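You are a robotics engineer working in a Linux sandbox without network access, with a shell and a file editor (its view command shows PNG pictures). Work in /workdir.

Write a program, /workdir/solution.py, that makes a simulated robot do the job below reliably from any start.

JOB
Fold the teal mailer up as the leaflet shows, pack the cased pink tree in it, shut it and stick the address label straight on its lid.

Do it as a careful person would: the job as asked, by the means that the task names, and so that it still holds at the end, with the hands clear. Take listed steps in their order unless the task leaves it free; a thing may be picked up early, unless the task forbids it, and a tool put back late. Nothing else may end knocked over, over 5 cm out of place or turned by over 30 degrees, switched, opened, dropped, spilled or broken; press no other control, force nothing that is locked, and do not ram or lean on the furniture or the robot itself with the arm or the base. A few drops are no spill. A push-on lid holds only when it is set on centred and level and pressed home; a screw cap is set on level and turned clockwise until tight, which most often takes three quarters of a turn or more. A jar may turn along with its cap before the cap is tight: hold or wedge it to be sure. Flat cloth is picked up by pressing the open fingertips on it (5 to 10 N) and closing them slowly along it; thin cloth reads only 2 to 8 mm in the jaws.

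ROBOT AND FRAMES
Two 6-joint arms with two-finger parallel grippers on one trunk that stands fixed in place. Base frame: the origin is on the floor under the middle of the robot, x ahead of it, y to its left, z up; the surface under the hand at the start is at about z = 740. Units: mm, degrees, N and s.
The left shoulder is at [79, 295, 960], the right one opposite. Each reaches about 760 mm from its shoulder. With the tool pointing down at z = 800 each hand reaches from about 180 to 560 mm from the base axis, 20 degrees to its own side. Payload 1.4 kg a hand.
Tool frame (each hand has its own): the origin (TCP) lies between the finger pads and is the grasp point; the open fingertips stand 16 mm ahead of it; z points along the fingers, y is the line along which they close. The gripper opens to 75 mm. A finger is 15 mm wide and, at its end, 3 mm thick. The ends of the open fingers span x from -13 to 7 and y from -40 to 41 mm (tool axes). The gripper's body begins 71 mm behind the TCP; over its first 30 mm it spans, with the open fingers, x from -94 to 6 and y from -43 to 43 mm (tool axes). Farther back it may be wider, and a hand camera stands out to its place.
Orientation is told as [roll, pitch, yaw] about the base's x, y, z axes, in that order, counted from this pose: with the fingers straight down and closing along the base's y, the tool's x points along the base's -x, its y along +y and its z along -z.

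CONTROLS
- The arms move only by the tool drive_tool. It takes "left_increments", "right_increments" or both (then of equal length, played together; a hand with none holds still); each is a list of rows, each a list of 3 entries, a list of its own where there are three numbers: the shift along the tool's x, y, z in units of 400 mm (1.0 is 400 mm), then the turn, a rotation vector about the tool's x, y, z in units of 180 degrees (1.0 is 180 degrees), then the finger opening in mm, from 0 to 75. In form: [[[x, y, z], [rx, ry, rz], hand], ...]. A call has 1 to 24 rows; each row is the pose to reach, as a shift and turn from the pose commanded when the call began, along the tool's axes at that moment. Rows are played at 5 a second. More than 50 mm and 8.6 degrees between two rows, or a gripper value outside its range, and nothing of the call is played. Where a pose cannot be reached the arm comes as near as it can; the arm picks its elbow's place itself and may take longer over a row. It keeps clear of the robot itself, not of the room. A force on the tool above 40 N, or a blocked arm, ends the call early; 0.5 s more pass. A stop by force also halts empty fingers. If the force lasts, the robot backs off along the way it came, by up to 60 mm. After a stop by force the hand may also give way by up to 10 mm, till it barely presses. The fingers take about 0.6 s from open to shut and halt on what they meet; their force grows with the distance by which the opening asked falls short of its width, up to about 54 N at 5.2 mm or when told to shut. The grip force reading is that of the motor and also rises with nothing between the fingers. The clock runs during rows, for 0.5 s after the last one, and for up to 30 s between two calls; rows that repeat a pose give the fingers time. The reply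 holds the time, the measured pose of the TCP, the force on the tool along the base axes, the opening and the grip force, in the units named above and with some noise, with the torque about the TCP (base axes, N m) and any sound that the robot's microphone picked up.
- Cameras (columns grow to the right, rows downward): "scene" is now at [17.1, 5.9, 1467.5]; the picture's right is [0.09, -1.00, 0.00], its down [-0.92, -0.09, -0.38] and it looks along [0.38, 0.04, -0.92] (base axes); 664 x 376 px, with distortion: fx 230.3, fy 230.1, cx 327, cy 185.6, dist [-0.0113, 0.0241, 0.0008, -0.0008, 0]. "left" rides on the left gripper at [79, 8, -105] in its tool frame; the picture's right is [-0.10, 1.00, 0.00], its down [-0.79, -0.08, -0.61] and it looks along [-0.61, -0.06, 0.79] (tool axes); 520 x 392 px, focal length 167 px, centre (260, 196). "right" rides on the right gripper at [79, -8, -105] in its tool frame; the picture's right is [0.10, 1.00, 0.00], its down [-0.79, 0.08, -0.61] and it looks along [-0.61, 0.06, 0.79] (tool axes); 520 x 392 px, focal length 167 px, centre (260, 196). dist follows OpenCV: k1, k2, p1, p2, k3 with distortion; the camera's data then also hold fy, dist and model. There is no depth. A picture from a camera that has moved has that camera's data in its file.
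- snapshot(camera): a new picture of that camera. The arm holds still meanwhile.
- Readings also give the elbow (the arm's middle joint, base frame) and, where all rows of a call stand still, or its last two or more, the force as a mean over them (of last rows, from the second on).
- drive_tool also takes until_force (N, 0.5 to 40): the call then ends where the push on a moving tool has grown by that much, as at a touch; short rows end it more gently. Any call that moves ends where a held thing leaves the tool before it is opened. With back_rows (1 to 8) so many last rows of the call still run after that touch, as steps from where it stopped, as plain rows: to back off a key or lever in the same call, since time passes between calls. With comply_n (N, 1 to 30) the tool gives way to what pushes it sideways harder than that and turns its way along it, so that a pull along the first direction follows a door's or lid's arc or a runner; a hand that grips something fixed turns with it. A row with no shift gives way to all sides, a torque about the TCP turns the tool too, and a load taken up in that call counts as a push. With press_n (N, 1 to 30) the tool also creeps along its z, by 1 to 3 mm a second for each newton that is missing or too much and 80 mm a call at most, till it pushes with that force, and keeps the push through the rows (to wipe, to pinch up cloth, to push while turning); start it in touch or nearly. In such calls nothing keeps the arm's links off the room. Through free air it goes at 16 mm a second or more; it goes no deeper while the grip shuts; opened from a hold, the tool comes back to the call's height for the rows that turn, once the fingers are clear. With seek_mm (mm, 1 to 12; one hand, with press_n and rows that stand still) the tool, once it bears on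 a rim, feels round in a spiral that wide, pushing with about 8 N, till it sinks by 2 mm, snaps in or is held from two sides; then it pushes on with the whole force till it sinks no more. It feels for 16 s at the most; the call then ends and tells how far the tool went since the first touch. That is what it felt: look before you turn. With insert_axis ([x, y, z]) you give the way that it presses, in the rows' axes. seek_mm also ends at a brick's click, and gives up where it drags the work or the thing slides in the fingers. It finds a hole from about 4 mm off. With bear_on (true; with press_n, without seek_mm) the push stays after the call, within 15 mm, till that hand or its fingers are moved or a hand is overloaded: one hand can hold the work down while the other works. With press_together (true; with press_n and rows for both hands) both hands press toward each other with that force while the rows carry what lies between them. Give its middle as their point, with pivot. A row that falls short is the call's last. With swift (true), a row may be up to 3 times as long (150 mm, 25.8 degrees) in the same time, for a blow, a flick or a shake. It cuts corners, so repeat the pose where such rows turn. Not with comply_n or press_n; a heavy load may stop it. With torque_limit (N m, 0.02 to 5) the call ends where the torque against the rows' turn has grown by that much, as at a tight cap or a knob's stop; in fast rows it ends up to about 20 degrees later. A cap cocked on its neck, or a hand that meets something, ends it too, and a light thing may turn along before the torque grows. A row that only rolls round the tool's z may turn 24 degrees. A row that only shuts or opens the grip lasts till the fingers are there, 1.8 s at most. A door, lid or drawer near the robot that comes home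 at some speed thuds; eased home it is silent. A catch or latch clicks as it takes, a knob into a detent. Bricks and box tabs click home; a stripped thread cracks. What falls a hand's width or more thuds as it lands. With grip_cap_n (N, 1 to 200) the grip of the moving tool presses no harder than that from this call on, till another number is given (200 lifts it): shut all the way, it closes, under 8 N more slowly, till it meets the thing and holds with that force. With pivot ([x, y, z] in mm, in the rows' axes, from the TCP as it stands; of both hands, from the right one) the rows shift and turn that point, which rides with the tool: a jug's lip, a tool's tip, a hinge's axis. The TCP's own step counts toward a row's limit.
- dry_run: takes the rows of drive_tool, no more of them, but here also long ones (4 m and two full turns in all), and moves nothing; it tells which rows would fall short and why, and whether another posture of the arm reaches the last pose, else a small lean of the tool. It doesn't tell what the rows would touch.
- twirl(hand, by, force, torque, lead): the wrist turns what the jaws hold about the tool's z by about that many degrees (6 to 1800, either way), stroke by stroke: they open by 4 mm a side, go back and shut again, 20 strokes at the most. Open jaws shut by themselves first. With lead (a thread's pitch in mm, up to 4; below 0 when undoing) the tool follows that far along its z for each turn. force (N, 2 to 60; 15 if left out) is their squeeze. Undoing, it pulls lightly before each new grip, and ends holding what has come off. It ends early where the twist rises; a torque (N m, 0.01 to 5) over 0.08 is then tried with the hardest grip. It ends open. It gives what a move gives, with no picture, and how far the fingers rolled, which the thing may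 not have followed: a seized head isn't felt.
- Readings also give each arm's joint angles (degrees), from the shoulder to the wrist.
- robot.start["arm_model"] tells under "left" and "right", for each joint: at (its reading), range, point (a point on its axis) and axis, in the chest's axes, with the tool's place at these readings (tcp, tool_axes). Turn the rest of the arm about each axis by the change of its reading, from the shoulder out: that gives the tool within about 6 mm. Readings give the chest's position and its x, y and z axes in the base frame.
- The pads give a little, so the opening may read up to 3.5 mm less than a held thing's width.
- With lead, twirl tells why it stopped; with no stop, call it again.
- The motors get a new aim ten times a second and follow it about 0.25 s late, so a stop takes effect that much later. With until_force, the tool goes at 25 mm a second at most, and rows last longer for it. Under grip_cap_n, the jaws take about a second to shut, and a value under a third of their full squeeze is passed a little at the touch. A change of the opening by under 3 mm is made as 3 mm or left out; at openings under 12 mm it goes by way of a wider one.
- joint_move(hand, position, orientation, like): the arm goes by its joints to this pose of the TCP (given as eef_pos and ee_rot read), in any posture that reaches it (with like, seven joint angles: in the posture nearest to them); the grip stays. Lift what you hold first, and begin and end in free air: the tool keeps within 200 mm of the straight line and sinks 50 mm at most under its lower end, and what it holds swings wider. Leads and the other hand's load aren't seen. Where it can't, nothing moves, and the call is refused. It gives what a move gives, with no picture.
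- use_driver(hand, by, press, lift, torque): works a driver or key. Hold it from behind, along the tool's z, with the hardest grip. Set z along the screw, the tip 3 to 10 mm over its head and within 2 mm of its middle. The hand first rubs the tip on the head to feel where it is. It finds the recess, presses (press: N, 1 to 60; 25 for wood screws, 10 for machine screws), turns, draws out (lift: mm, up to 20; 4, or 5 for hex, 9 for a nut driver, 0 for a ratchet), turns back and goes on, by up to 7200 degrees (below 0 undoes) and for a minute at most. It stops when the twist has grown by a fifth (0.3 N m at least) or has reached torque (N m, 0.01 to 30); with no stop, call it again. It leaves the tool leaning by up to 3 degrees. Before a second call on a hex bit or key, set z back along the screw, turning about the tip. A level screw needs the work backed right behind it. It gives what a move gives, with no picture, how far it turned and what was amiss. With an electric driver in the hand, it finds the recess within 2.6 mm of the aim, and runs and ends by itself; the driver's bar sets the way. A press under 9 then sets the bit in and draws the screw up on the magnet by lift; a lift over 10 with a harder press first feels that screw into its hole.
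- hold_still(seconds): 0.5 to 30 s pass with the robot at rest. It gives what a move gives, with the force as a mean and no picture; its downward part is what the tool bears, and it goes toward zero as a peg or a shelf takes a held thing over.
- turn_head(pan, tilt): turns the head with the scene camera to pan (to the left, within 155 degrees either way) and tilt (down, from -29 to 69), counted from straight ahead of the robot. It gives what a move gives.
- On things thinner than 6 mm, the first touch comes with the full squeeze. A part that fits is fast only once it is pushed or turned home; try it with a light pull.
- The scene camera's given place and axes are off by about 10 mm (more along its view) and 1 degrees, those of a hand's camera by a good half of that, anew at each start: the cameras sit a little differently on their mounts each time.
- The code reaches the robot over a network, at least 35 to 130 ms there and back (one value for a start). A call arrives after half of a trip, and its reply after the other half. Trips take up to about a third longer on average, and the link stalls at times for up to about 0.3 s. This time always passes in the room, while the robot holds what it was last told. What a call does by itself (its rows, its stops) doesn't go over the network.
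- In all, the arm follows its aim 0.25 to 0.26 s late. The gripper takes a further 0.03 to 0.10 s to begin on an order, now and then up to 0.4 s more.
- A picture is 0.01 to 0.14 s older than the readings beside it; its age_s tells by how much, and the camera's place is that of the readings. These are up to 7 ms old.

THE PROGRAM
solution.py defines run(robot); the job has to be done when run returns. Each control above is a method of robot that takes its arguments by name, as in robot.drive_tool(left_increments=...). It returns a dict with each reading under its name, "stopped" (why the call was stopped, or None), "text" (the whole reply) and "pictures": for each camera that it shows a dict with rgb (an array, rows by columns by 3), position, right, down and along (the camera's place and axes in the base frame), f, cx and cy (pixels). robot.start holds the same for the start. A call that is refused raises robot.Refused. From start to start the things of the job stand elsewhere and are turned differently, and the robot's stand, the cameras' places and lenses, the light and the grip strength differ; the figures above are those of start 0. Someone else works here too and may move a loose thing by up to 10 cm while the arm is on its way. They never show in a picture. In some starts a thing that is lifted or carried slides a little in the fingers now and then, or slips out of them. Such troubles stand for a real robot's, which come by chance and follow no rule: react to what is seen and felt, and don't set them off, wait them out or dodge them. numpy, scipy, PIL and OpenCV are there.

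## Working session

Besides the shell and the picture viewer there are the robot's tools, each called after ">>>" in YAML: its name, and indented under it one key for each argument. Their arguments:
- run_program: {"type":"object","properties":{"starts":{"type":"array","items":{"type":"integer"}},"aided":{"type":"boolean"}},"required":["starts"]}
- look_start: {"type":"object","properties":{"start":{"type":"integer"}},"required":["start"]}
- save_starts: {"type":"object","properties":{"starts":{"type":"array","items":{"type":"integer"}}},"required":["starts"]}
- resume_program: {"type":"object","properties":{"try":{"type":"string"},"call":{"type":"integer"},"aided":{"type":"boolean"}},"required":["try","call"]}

Start 0 reads:
time_s: 0.0
left_eef_pos: [324.3, 225.7, 955.5]
left_ee_rot: [-0.2, -0.1, 0.1]
left_ft_force: [-0.7, -0.7, 0.6]
left_wrist_torque: [0.01, -0.01, -0.02]
left_finger_gap: 75.0
left_grasp_force: 0.0
left_joint angles: [13.5, 9.9, 0.0, 99.3, 70.6, 89.9, 13.6]
left_elbow: [124.0, 284.9, 1220.2]
right_eef_pos: [294.9, -410.3, 953.6]
right_ee_rot: [-0.8, -0.1, -0.1]
right_ft_force: [-0.2, 0.4, 0.1]
right_wrist_torque: [0.01, 0.0, 0.02]
right_finger_gap: 75.0
right_grasp_force: 0.0
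right_joint angles: [-21.2, 6.0, 0.0, 104.2, 69.3, 90.7, -21.0]
right_elbow: [105.0, -317.0, 1222.9]
chest position: [-0.0, -0.0, 960.1]
chest axes: [[1.0, 0.0, 0.0], [0.0, 1.0, 0.0], [0.0, 0.0, 1.0]]
head pan, tilt: [5.4, 67.5]
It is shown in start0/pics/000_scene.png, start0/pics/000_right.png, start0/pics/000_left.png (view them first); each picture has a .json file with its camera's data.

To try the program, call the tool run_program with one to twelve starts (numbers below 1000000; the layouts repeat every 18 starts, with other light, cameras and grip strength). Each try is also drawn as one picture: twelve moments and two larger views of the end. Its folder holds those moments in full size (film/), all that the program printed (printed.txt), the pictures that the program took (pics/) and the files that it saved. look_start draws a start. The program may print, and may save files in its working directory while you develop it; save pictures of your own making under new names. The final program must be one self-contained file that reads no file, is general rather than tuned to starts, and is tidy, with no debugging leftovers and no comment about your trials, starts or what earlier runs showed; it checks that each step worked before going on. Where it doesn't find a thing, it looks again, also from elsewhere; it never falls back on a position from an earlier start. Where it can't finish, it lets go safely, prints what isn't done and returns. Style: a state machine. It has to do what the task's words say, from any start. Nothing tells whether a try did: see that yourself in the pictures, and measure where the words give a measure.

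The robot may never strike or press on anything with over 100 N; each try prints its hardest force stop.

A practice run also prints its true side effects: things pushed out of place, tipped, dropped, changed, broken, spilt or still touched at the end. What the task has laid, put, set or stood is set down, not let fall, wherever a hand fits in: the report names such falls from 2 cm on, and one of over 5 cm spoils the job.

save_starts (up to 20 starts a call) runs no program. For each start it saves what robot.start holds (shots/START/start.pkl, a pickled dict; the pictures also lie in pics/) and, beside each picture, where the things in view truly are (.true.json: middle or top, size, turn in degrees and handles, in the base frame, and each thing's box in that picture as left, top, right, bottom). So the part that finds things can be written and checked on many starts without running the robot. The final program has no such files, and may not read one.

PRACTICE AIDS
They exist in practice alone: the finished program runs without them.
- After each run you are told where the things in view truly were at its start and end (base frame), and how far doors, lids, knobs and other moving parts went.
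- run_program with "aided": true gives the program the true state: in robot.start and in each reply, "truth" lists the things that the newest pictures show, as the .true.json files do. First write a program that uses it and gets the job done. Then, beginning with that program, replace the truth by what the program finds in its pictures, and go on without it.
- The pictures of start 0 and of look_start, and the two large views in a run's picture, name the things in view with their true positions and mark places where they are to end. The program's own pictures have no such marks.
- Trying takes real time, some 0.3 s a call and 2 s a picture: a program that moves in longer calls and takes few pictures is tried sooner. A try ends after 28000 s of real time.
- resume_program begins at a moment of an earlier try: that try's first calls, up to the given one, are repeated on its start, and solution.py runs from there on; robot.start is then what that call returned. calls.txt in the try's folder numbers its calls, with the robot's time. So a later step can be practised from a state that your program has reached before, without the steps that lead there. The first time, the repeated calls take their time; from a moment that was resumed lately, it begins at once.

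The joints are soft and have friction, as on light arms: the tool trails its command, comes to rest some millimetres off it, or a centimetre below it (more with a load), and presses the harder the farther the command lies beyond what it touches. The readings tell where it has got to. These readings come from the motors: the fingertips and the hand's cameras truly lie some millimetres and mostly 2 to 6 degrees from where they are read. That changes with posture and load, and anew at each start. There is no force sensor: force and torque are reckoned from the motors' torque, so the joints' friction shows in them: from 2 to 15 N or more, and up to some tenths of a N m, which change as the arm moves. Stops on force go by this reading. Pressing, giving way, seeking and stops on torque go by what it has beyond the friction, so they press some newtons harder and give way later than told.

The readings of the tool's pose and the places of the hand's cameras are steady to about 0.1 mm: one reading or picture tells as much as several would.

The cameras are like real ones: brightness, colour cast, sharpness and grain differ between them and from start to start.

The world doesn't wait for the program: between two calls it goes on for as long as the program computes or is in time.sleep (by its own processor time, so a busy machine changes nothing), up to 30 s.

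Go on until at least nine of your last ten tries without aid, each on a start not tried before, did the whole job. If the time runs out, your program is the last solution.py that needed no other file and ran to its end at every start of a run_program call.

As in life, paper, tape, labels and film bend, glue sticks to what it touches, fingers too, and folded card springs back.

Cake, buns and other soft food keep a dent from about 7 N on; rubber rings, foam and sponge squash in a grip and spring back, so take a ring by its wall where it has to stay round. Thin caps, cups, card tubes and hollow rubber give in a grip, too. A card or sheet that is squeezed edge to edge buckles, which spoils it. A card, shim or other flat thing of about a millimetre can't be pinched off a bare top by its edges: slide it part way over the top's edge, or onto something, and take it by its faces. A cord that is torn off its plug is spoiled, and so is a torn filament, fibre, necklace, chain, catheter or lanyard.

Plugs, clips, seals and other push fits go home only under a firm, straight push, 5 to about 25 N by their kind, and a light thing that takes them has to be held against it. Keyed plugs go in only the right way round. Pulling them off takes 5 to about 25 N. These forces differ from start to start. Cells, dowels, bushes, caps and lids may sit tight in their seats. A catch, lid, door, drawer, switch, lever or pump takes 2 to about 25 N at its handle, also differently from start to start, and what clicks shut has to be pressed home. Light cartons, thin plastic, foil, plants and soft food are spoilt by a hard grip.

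```bash
cd /workdir; ls -laR . | head -50; cat start0/pics/*.json; nproc; free -g; python3 -V; pip list 2>/dev/null
```

```text
.:
total 16
drwxr-xr-x  4 agent agent 4096 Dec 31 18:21 .
drwxr-xr-x 22 root  root  4096 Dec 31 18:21 ..
drwxr-xr-x  2 agent agent 4096 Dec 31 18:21 pics
drwxr-xr-x  3 agent agent 4096 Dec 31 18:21 start0

./pics:
total 8
drwxr-xr-x 2 agent agent 4096 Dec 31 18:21 .
drwxr-xr-x 4 agent agent 4096 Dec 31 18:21 ..

./start0:
total 12
drwxr-xr-x 3 agent agent 4096 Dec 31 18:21 .
drwxr-xr-x 4 agent agent 4096 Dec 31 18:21 ..
drwxr-xr-x 2 agent agent 4096 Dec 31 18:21 pics

./start0/pics:
total 1000
drwxr-xr-x 2 agent agent   4096 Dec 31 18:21 .
drwxr-xr-x 3 agent agent   4096 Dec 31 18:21 ..
-rw-r--r-- 1 agent agent    196 Jan  1  1970 000_left.json
-rw-r--r-- 1 agent agent 302358 Jan  1  1970 000_left.png
-rw-r--r-- 1 agent agent    198 Jan  1  1970 000_right.json
-rw-r--r-- 1 agent agent 326499 Jan  1  1970 000_right.png
-rw-r--r-- 1 agent agent    271 Jan  1  1970 000_scene.json
-rw-r--r-- 1 agent agent 369454 Jan  1  1970 000_scene.png
{"position": [246.0, 233.2, 1060.1], "right": [0.0963, 0.9954, -0.0024], "down": [0.7865, -0.0745, 0.6132], "along": [0.6101, -0.0609, -0.79], "f": 167.2, "cx": 260.0, "cy": 196.0, "age_s": 0.042}{"position": [215.8, -415.9, 1059.0], "right": [-0.0936, 0.9955, -0.0136], "down": [0.7864, 0.0823, 0.6121], "along": [0.6106, 0.0467, -0.7906], "f": 167.2, "cx": 260.0, "cy": 196.0, "age_s": 0.047}{"position": [17.1, 5.9, 1467.5], "right": [0.0933, -0.9956, 0.0], "down": [-0.9197, -0.0861, -0.3831], "along": [0.3814, 0.0357, -0.9237], "f": 230.3, "cx": 327.0, "cy": 185.6, "fy": 230.1, "dist": [-0.0113, 0.0241, 0.0008, -0.0008, 0], "model": "radial", "age_s": 0.03}2
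               total        used        free      shared  buff/cache   available
Mem:               3           0           3           0           0           3
Swap:              0           0           0
Python 3.13.15
```

View /workdir/start0/pics/000_scene.png

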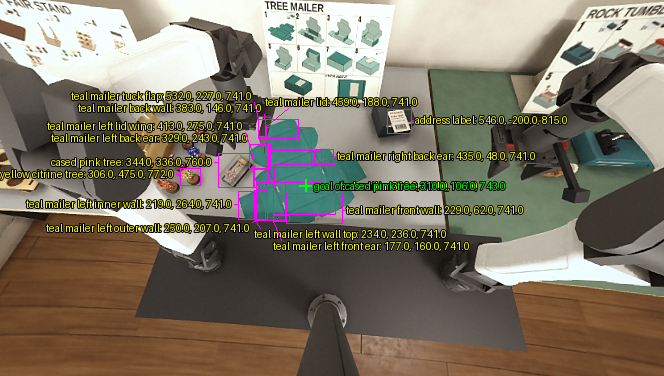

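View /workdir/start0/pics/000_right.png

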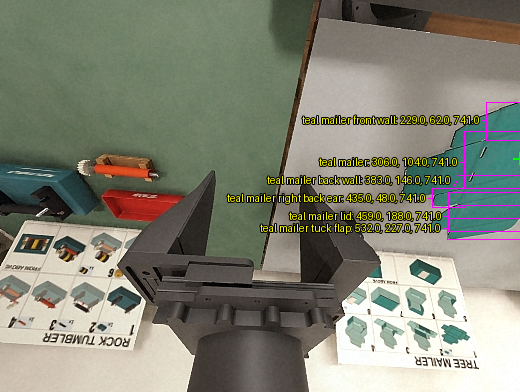

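View /workdir/start0/pics/000_left.png

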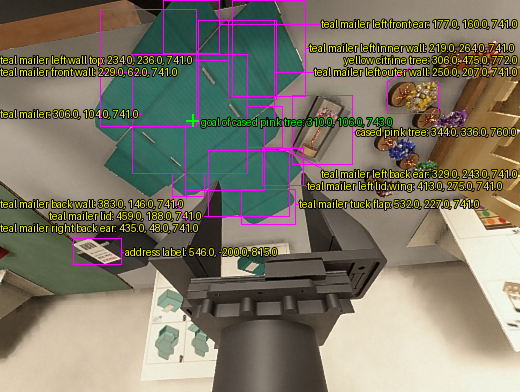

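>>> save_starts:
  starts: [0,1,2,3,4,5,6,7,8,9,10,11,12,13,14,15,16,17]

```text
shots/0: start.pkl, pics/000_scene.true.json, pics/000_right.true.json, pics/000_left.true.json
shots/1: start.pkl, pics/000_scene.true.json, pics/000_right.true.json, pics/000_left.true.json
shots/2: start.pkl, pics/000_scene.true.json, pics/000_right.true.json, pics/000_left.true.json
shots/3: start.pkl, pics/000_scene.true.json, pics/000_right.true.json, pics/000_left.true.json
shots/4: start.pkl, pics/000_scene.true.json, pics/000_right.true.json, pics/000_left.true.json
shots/5: start.pkl, pics/000_scene.true.json, pics/000_right.true.json, pics/000_left.true.json
shots/6: start.pkl, pics/000_scene.true.json, pics/000_right.true.json, pics/000_left.true.json
shots/7: start.pkl, pics/000_scene.true.json, pics/000_right.true.json, pics/000_left.true.json
shots/8: start.pkl, pics/000_scene.true.json, pics/000_right.true.json, pics/000_left.true.json
shots/9: start.pkl, pics/000_scene.true.json, pics/000_right.true.json, pics/000_left.true.json
shots/10: start.pkl, pics/000_scene.true.json, pics/000_right.true.json, pics/000_left.true.json
shots/11: start.pkl, pics/000_scene.true.json, pics/000_right.true.json, pics/000_left.true.json
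shots/12: start.pkl, pics/000_scene.true.json, pics/000_right.true.json, pics/000_left.true.json
shots/13: start.pkl, pics/000_scene.true.json, pics/000_right.true.json, pics/000_left.true.json
shots/14: start.pkl, pics/000_scene.true.json, pics/000_right.true.json, pics/000_left.true.json
shots/15: start.pkl, pics/000_scene.true.json, pics/000_right.true.json, pics/000_left.true.json
shots/16: start.pkl, pics/000_scene.true.json, pics/000_right.true.json, pics/000_left.true.json
shots/17: start.pkl, pics/000_scene.true.json, pics/000_right.true.json, pics/000_left.true.json
```

```bash
cd /workdir; ls -R shots | head -40; python3 -c "
import numpy, scipy, PIL, cv2; print(numpy.__version__, scipy.__version__, PIL.__version__, cv2.__version__)"; python3 -c "import matplotlib; print(matplotlib.__version__)"; python3 -c "import mujoco"
```

```text
shots:
0
1
10
11
12
13
14
15
16
17
2
3
4
5
6
7
8
9

shots/0:
pics
start.pkl

shots/0/pics:
000_left.json
000_left.png
000_left.true.json
000_right.json
000_right.png
000_right.true.json
000_scene.json
000_scene.png
000_scene.true.json

shots/1:
pics
start.pkl

shots/1/pics:
2.3.5 1.16.1 12.3.0 4.12.0Traceback (most recent call last):
  File "<string>", line 1, in <module>
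    import matplotlib; print(matplotlib.__version__)
    ^^^^^^^^^^^^^^^^^
ModuleNotFoundError: No module named 'matplotlib'
```

```bash
cd /workdir; cat shots/0/pics/000_scene.true.json; echo; cat shots/0/pics/000_left.true.json; echo; python3 -c "
import pickle
d=pickle.load(open('shots/0/start.pkl','rb'))
for k,v in d.items():
    if k=='pictures':
        for c,p in v.items(): print(c,{a:(b if a!='rgb' else b.shape) for a,b in p.items()})
    else: print(k,repr(v))
"
```

```text
{"time_s": 0.0, "things": [{"name": "teal mailer", "centre": [306.0, 104.0, 741.0], "size": [176.0, 118.0, 3.0], "yaw": -61.0, "tilt": 0, "foot_top_z": [740.0, 743.0], "box": [273, 164, 335, 214]}, {"name": "cased pink tree", "centre": [344.0, 336.0, 760.0], "size": [100.0, 52.0, 41.0], "yaw": 153.0, "tilt": 0, "foot_top_z": [740.0, 781.0], "box": [218, 153, 253, 187]}, {"name": "teal mailer inside", "top": [310.0, 106.0, 743.0], "size": [132.0, 91.0], "yaw": -61.0}, {"name": "address label", "centre": [546.0, -200.0, 815.0], "size": [56.0, 86.0, 0.0], "yaw": -76.0, "tilt": 0, "foot_top_z": [814.0, 816.0], "box": [387, 109, 411, 133]}, {"name": "teal mailer left back ear", "centre": [329.0, 243.0, 741.0], "handles": [[315.0, 260.0, 741.0]], "moves": "turns", "axis": [0.88, 0.48, 0.0], "pivot": [343.0, 221.0, 741.0], "now": 0.0, "shut_open": [90.0, 0.0], "box": [254, 169, 274, 187]}, {"name": "teal mailer left outer wall", "centre": [250.0, 207.0, 741.0], "moves": "turns", "axis": [0.88, 0.48, 0.0], "pivot": [264.0, 182.0, 741.0], "now": -0.0, "shut_open": [90.0, 0.0], "box": [256, 182, 285, 220]}, {"name": "teal mailer left wall top", "centre": [234.0, 236.0, 741.0], "moves": "turns", "axis": [0.88, 0.48, 0.0], "pivot": [236.0, 233.0, 741.0], "now": 0.0, "shut_open": [90.0, 0.0], "box": [254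, 190, 267, 219]}, {"name": "teal mailer left lid wing", "centre": [413.0, 275.0, 741.0], "handles": [[415.0, 298.0, 741.0]], "moves": "turns", "axis": [0.88, 0.48, 0.0], "pivot": [421.0, 255.0, 741.0], "now": 0.0, "shut_open": [90.0, 0.0], "box": [249, 144, 270, 168]}, {"name": "teal mailer back wall", "centre": [383.0, 146.0, 741.0], "moves": "turns", "axis": [0.48, -0.88, 0.0], "pivot": [358.0, 132.0, 741.0], "now": -0.0, "shut_open": [90.0, 0.0], "box": [268, 150, 321, 182]}, {"name": "teal mailer left inner wall", "centre": [219.0, 264.0, 741.0], "handles": [[209.0, 282.0, 741.0]], "moves": "turns", "axis": [0.88, 0.48, 0.0], "pivot": [233.0, 238.0, 741.0], "now": 0.0, "shut_open": [90.0, 0.0], "box": [238, 191, 265, 219]}, {"name": "teal mailer lid", "centre": [459.0, 188.0, 741.0], "moves": "turns", "axis": [0.48, -0.88, 0.0], "pivot": [409.0, 160.0, 741.0], "now": -0.0, "shut_open": [90.0, 0.0], "box": [265, 127, 311, 167]}, {"name": "teal mailer left front ear", "centre": [177.0, 160.0, 741.0], "handles": [[170.0, 180.0, 741.0]], "moves": "turns", "axis": [0.88, 0.48, 0.0], "pivot": [187.0, 136.0, 741.0], "now": -0.0, "shut_open": [90.0, 0.0], "box": [273, 215, 289, 221]}, {"name": "teal mailer front wall", "centre": [229.0, 62.0, 741.0], "moves": "turns", "axis": [-0.48, 0.88, 0.0], "pivot": [254.0, 76.0, 741.0], "now": 0.0, "shut_open": [90.0, 0.0], "box": [286, 193, 342, 223]}, {"name": "teal mailer tuck flap", "centre": [532.0, 227.0, 741.0], "handles": [[547.0, 236.0, 741.0]], "moves": "turns", "axis": [0.48, -0.88, 0.0], "pivot": [509.0, 215.0, 741.0], "now": -0.0, "shut_open": [90.0, 0.0], "box": [258, 119, 298, 138]}, {"name": "teal mailer right back ear", "centre": [435.0, 48.0, 741.0], "handles": [[442.0, 28.0, 741.0]], "moves": "turns", "axis": [-0.88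, -0.48, 0.0], "pivot": [425.0, 72.0, 741.0], "now": 0.0, "shut_open": [90.0, 0.0], "box": [314, 149, 333, 163]}, {"name": "yellow citrine tree", "centre": [306.0, 475.0, 772.0], "size": [42.0, 42.0, 63.0], "yaw": -90.0, "tilt": 0, "foot_top_z": [740.0, 803.0], "box": [180, 168, 200, 185]}]}
{"time_s": 0.0, "things": [{"name": "teal mailer", "centre": [306.0, 104.0, 741.0], "size": [176.0, 118.0, 3.0], "yaw": -61.0, "tilt": 0, "foot_top_z": [740.0, 743.0], "box": [132, 54, 247, 173]}, {"name": "cased pink tree", "centre": [344.0, 336.0, 760.0], "size": [100.0, 52.0, 41.0], "yaw": 153.0, "tilt": 0, "foot_top_z": [740.0, 781.0], "box": [292, 95, 352, 164]}, {"name": "teal mailer inside", "top": [310.0, 106.0, 743.0], "size": [132.0, 91.0], "yaw": -61.0}, {"name": "address label", "centre": [546.0, -200.0, 815.0], "size": [56.0, 86.0, 0.0], "yaw": -76.0, "tilt": 0, "foot_top_z": [814.0, 816.0], "box": [73, 238, 121, 264]}, {"name": "teal mailer left back ear", "centre": [329.0, 243.0, 741.0], "handles": [[315.0, 260.0, 741.0]], "moves": "turns", "axis": [0.88, 0.48, 0.0], "pivot": [343.0, 221.0, 741.0], "now": 0.0, "shut_open": [90.0, 0.0], "box": [247, 106, 282, 147]}, {"name": "teal mailer left outer wall", "centre": [250.0, 207.0, 741.0], "moves": "turns", "axis": [0.88, 0.48, 0.0], "pivot": [264.0, 182.0, 741.0], "now": -0.0, "shut_open": [90.0, 0.0], "box": [198, 20, 274, 122]}, {"name": "teal mailer left wall top", "centre": [234.0, 236.0, 741.0], "moves": "turns", "axis": [0.88, 0.48, 0.0], "pivot": [236.0, 233.0, 741.0], "now": 0.0, "shut_open": [90.0, 0.0], "box": [228, 20, 276, 99]}, {"name": "teal mailer left lid wing", "centre": [413.0, 275.0, 741.0], "handles": [[415.0, 298.0, 741.0]], "moves": "turns", "axis": [0.88, 0.48, 0.0], "pivot": [421.0, 255.0, 741.0],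 "now": 0.0, "shut_open": [90.0, 0.0], "box": [262, 148, 303, 185]}, {"name": "teal mailer back wall", "centre": [383.0, 146.0, 741.0], "moves": "turns", "axis": [0.48, -0.88, 0.0], "pivot": [358.0, 132.0, 741.0], "now": -0.0, "shut_open": [90.0, 0.0], "box": [185, 123, 264, 190]}, {"name": "teal mailer left inner wall", "centre": [219.0, 264.0, 741.0], "handles": [[209.0, 282.0, 741.0]], "moves": "turns", "axis": [0.88, 0.48, 0.0], "pivot": [233.0, 238.0, 741.0], "now": 0.0, "shut_open": [90.0, 0.0], "box": [232, 0, 305, 96]}, {"name": "teal mailer lid", "centre": [459.0, 188.0, 741.0], "moves": "turns", "axis": [0.48, -0.88, 0.0], "pivot": [409.0, 160.0, 741.0], "now": -0.0, "shut_open": [90.0, 0.0], "box": [208, 150, 289, 216]}, {"name": "teal mailer left front ear", "centre": [177.0, 160.0, 741.0], "handles": [[170.0, 180.0, 741.0]], "moves": "turns", "axis": [0.88, 0.48, 0.0], "pivot": [187.0, 136.0, 741.0], "now": -0.0, "shut_open": [90.0, 0.0], "box": [163, 0, 219, 53]}, {"name": "teal mailer front wall", "centre": [229.0, 62.0, 741.0], "moves": "turns", "axis": [-0.48, 0.88, 0.0], "pivot": [254.0, 76.0, 741.0], "now": 0.0, "shut_open": [90.0, 0.0], "box": [100, 9, 196, 126]}, {"name": "teal mailer tuck flap", "centre": [532.0, 227.0, 741.0], "handles": [[547.0, 236.0, 741.0]], "moves": "turns", "axis": [0.48, -0.88, 0.0], "pivot": [509.0, 215.0, 741.0], "now": -0.0, "shut_open": [90.0, 0.0], "box": [241, 189, 295, 224]}, {"name": "teal mailer right back ear", "centre": [435.0, 48.0, 741.0], "handles": [[442.0, 28.0, 741.0]], "moves": "turns", "axis": [-0.88, -0.48, 0.0], "pivot": [425.0, 72.0, 741.0], "now": 0.0, "shut_open": [90.0, 0.0], "box": [172, 173, 204, 196]}, {"name": "yellow citrine tree", "centre": [306.0, 475.0, 772.0], "size": [42.0, 42.0, 63.0], "yaw":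 -90.0, "tilt": 0, "foot_top_z": [740.0, 803.0], "box": [387, 81, 438, 113]}]}
stopped None
text 'time_s: 0.0\nleft_eef_pos: [324.3, 225.7, 955.5]\nleft_ee_rot: [-0.2, -0.1, 0.1]\nleft_ft_force: [-0.7, -0.7, 0.6]\nleft_wrist_torque: [0.01, -0.01, -0.02]\nleft_finger_gap: 75.0\nleft_grasp_force: 0.0\nleft_joint angles: [13.5, 9.9, 0.0, 99.3, 70.6, 89.9, 13.6]\nleft_elbow: [124.0, 284.9, 1220.2]\nright_eef_pos: [294.9, -410.3, 953.6]\nright_ee_rot: [-0.8, -0.1, -0.1]\nright_ft_force: [-0.2, 0.4, 0.1]\nright_wrist_torque: [0.01, 0.0, 0.02]\nright_finger_gap: 75.0\nright_grasp_force: 0.0\nright_joint angles: [-21.2, 6.0, 0.0, 104.2, 69.3, 90.7, -21.0]\nright_elbow: [105.0, -317.0, 1222.9]\nchest position: [-0.0, -0.0, 960.1]\nchest axes: [[1.0, 0.0, 0.0], [0.0, 1.0, 0.0], [0.0, 0.0, 1.0]]\nhead pan, tilt: [5.4, 67.5]'
time_s 0.0
left_eef_pos [324.3, 225.7, 955.5]
left_ee_rot [-0.2, -0.1, 0.1]
left_ft_force [-0.7, -0.7, 0.6]
left_wrist_torque [0.01, -0.01, -0.02]
left_finger_gap 75.0
left_grasp_force 0.0
left_joint angles [13.5, 9.9, 0.0, 99.3, 70.6, 89.9, 13.6]
left_elbow [124.0, 284.9, 1220.2]
right_eef_pos [294.9, -410.3, 953.6]
right_ee_rot [-0.8, -0.1, -0.1]
right_ft_force [-0.2, 0.4, 0.1]
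right_wrist_torque [0.01, 0.0, 0.02]
right_finger_gap 75.0
right_grasp_force 0.0
right_joint angles [-21.2, 6.0, 0.0, 104.2, 69.3, 90.7, -21.0]
right_elbow [105.0, -317.0, 1222.9]
chest position [-0.0, -0.0, 960.1]
chest axes [[1.0, 0.0, 0.0], [0.0, 1.0, 0.0], [0.0, 0.0, 1.0]]
head pan, tilt [5.4, 67.5]
scene {'position': array([  17.1,    5.9, 1467.5]), 'right': array([ 0.0933, -0.9956,  0.    ]), 'down': array([-0.9197, -0.0861, -0.3831]), 'along': array([ 0.3814,  0.0357, -0.9237]), 'f': 230.3, 'cx': 327.0, 'cy': 185.6, 'fy': 230.1, 'dist': array([-0.0113,  0.0241,  0.0008, -0.0008,  0.    ]), 'model': 'radial', 'age_s': 0.03, 'rgb': (376, 664, 3)}
right {'position': array([ 215.8, -415.9, 1059. ]), 'right': array([-0.0936,  0.9955, -0.0136]), 'down': array([0.7864, 0.0823, 0.6121]), 'along': array([ 0.6106,  0.0467, -0.7906]), 'f': 167.2, 'cx': 260.0, 'cy': 196.0, 'age_s': 0.047, 'rgb': (392, 520, 3)}
left {'position': array([ 246. ,  233.2, 1060.1]), 'right': array([ 0.0963,  0.9954, -0.0024]), 'down': array([ 0.7865, -0.0745,  0.6132]), 'along': array([ 0.6101, -0.0609, -0.79  ]), 'f': 167.2, 'cx': 260.0, 'cy': 196.0, 'age_s': 0.042, 'rgb': (392, 520, 3)}
arm_model {'left': {'at': [13.47, 9.94, 0.0, 99.32, 70.62, 89.85, 13.6], 'range': [[-148.0, 173.0], [-88.0, 118.0], [0.0, 0.0], [2.0, 175.0], [-88.0, 88.0], [2.0, 178.0], [-118.0, 118.0]], 'point': [[60.0, 300.0, -40.9], [79.4, 295.3, 0.0], [79.4, 295.3, 0.0], [123.8, 284.7, 260.0], [367.9, 226.2, 235.9], [406.5, 217.0, 162.0], [368.1, 226.1, 126.6]], 'axis': [[0.0, 0.0, -1.0], [0.2329, 0.9725, 0.0], [0.0, 0.0, 0.0], [0.2329, 0.9725, 0.0], [0.2329, 0.9725, 0.0], [0.9725, -0.2329, 0.0021], [-0.0014, 0.003, 1.0]], 'slides': [False, False, False, False, False, False, False], 'tcp': [324.3, 225.6, -4.5], 'tool_axes':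 [[-1.0, -0.0023, -0.0014], [-0.0023, 1.0, -0.003], [0.0014, -0.003, -1.0]]}, 'right': {'at': [-21.16, 6.04, 0.0, 104.24, 69.34, 90.7, -21.01], 'range': [[-148.0, 173.0], [-88.0, 118.0], [0.0, 0.0], [2.0, 175.0], [-88.0, 88.0], [2.0, 178.0], [-118.0, 118.0]], 'point': [[60.0, -300.0, -40.9], [78.7, -307.2, 0.0], [78.7, -307.2, 0.0], [104.5, -317.2, 262.5], [338.3, -407.7, 233.9], [375.5, -422.1, 160.2], [338.8, -408.4, 124.6]], 'axis': [[0.0, 0.0, 1.0], [0.361, 0.9326, 0.0], [0.0, 0.0, 0.0], [0.361, 0.9326, 0.0], [0.361, 0.9326, 0.0], [-0.9326, 0.361, -0.0067], [0.0018, -0.0138, -0.9999]], 'slides': [False, False, False, False, False, False, False], 'tcp': [295.0, -410.1, -6.5], 'tool_axes': [[-1.0, 0.0026, -0.0018], [0.0026, 0.9999, -0.0138], [0.0018, -0.0138, -0.9999]]}}
```

```bash
cd /workdir; mkdir -p w; python3 -c "
import cv2, numpy as np
ims=[cv2.imread(f'shots/{i}/pics/000_scene.png') for i in range(18)]
for k in range(3):
    s=ims[k*6:k*6+6]
    cv2.imwrite(f'w/scenes{k}.png', np.vstack([np.hstack(s[j*2:j*2+2]) for j in range(3)]))
im=ims[0]
cv2.imwrite('w/z0.png', cv2.resize(im[0:270,200:440],None,fx=5,fy=5,interpolation=cv2.INTER_CUBIC))
"
```

```text
(no output)
```

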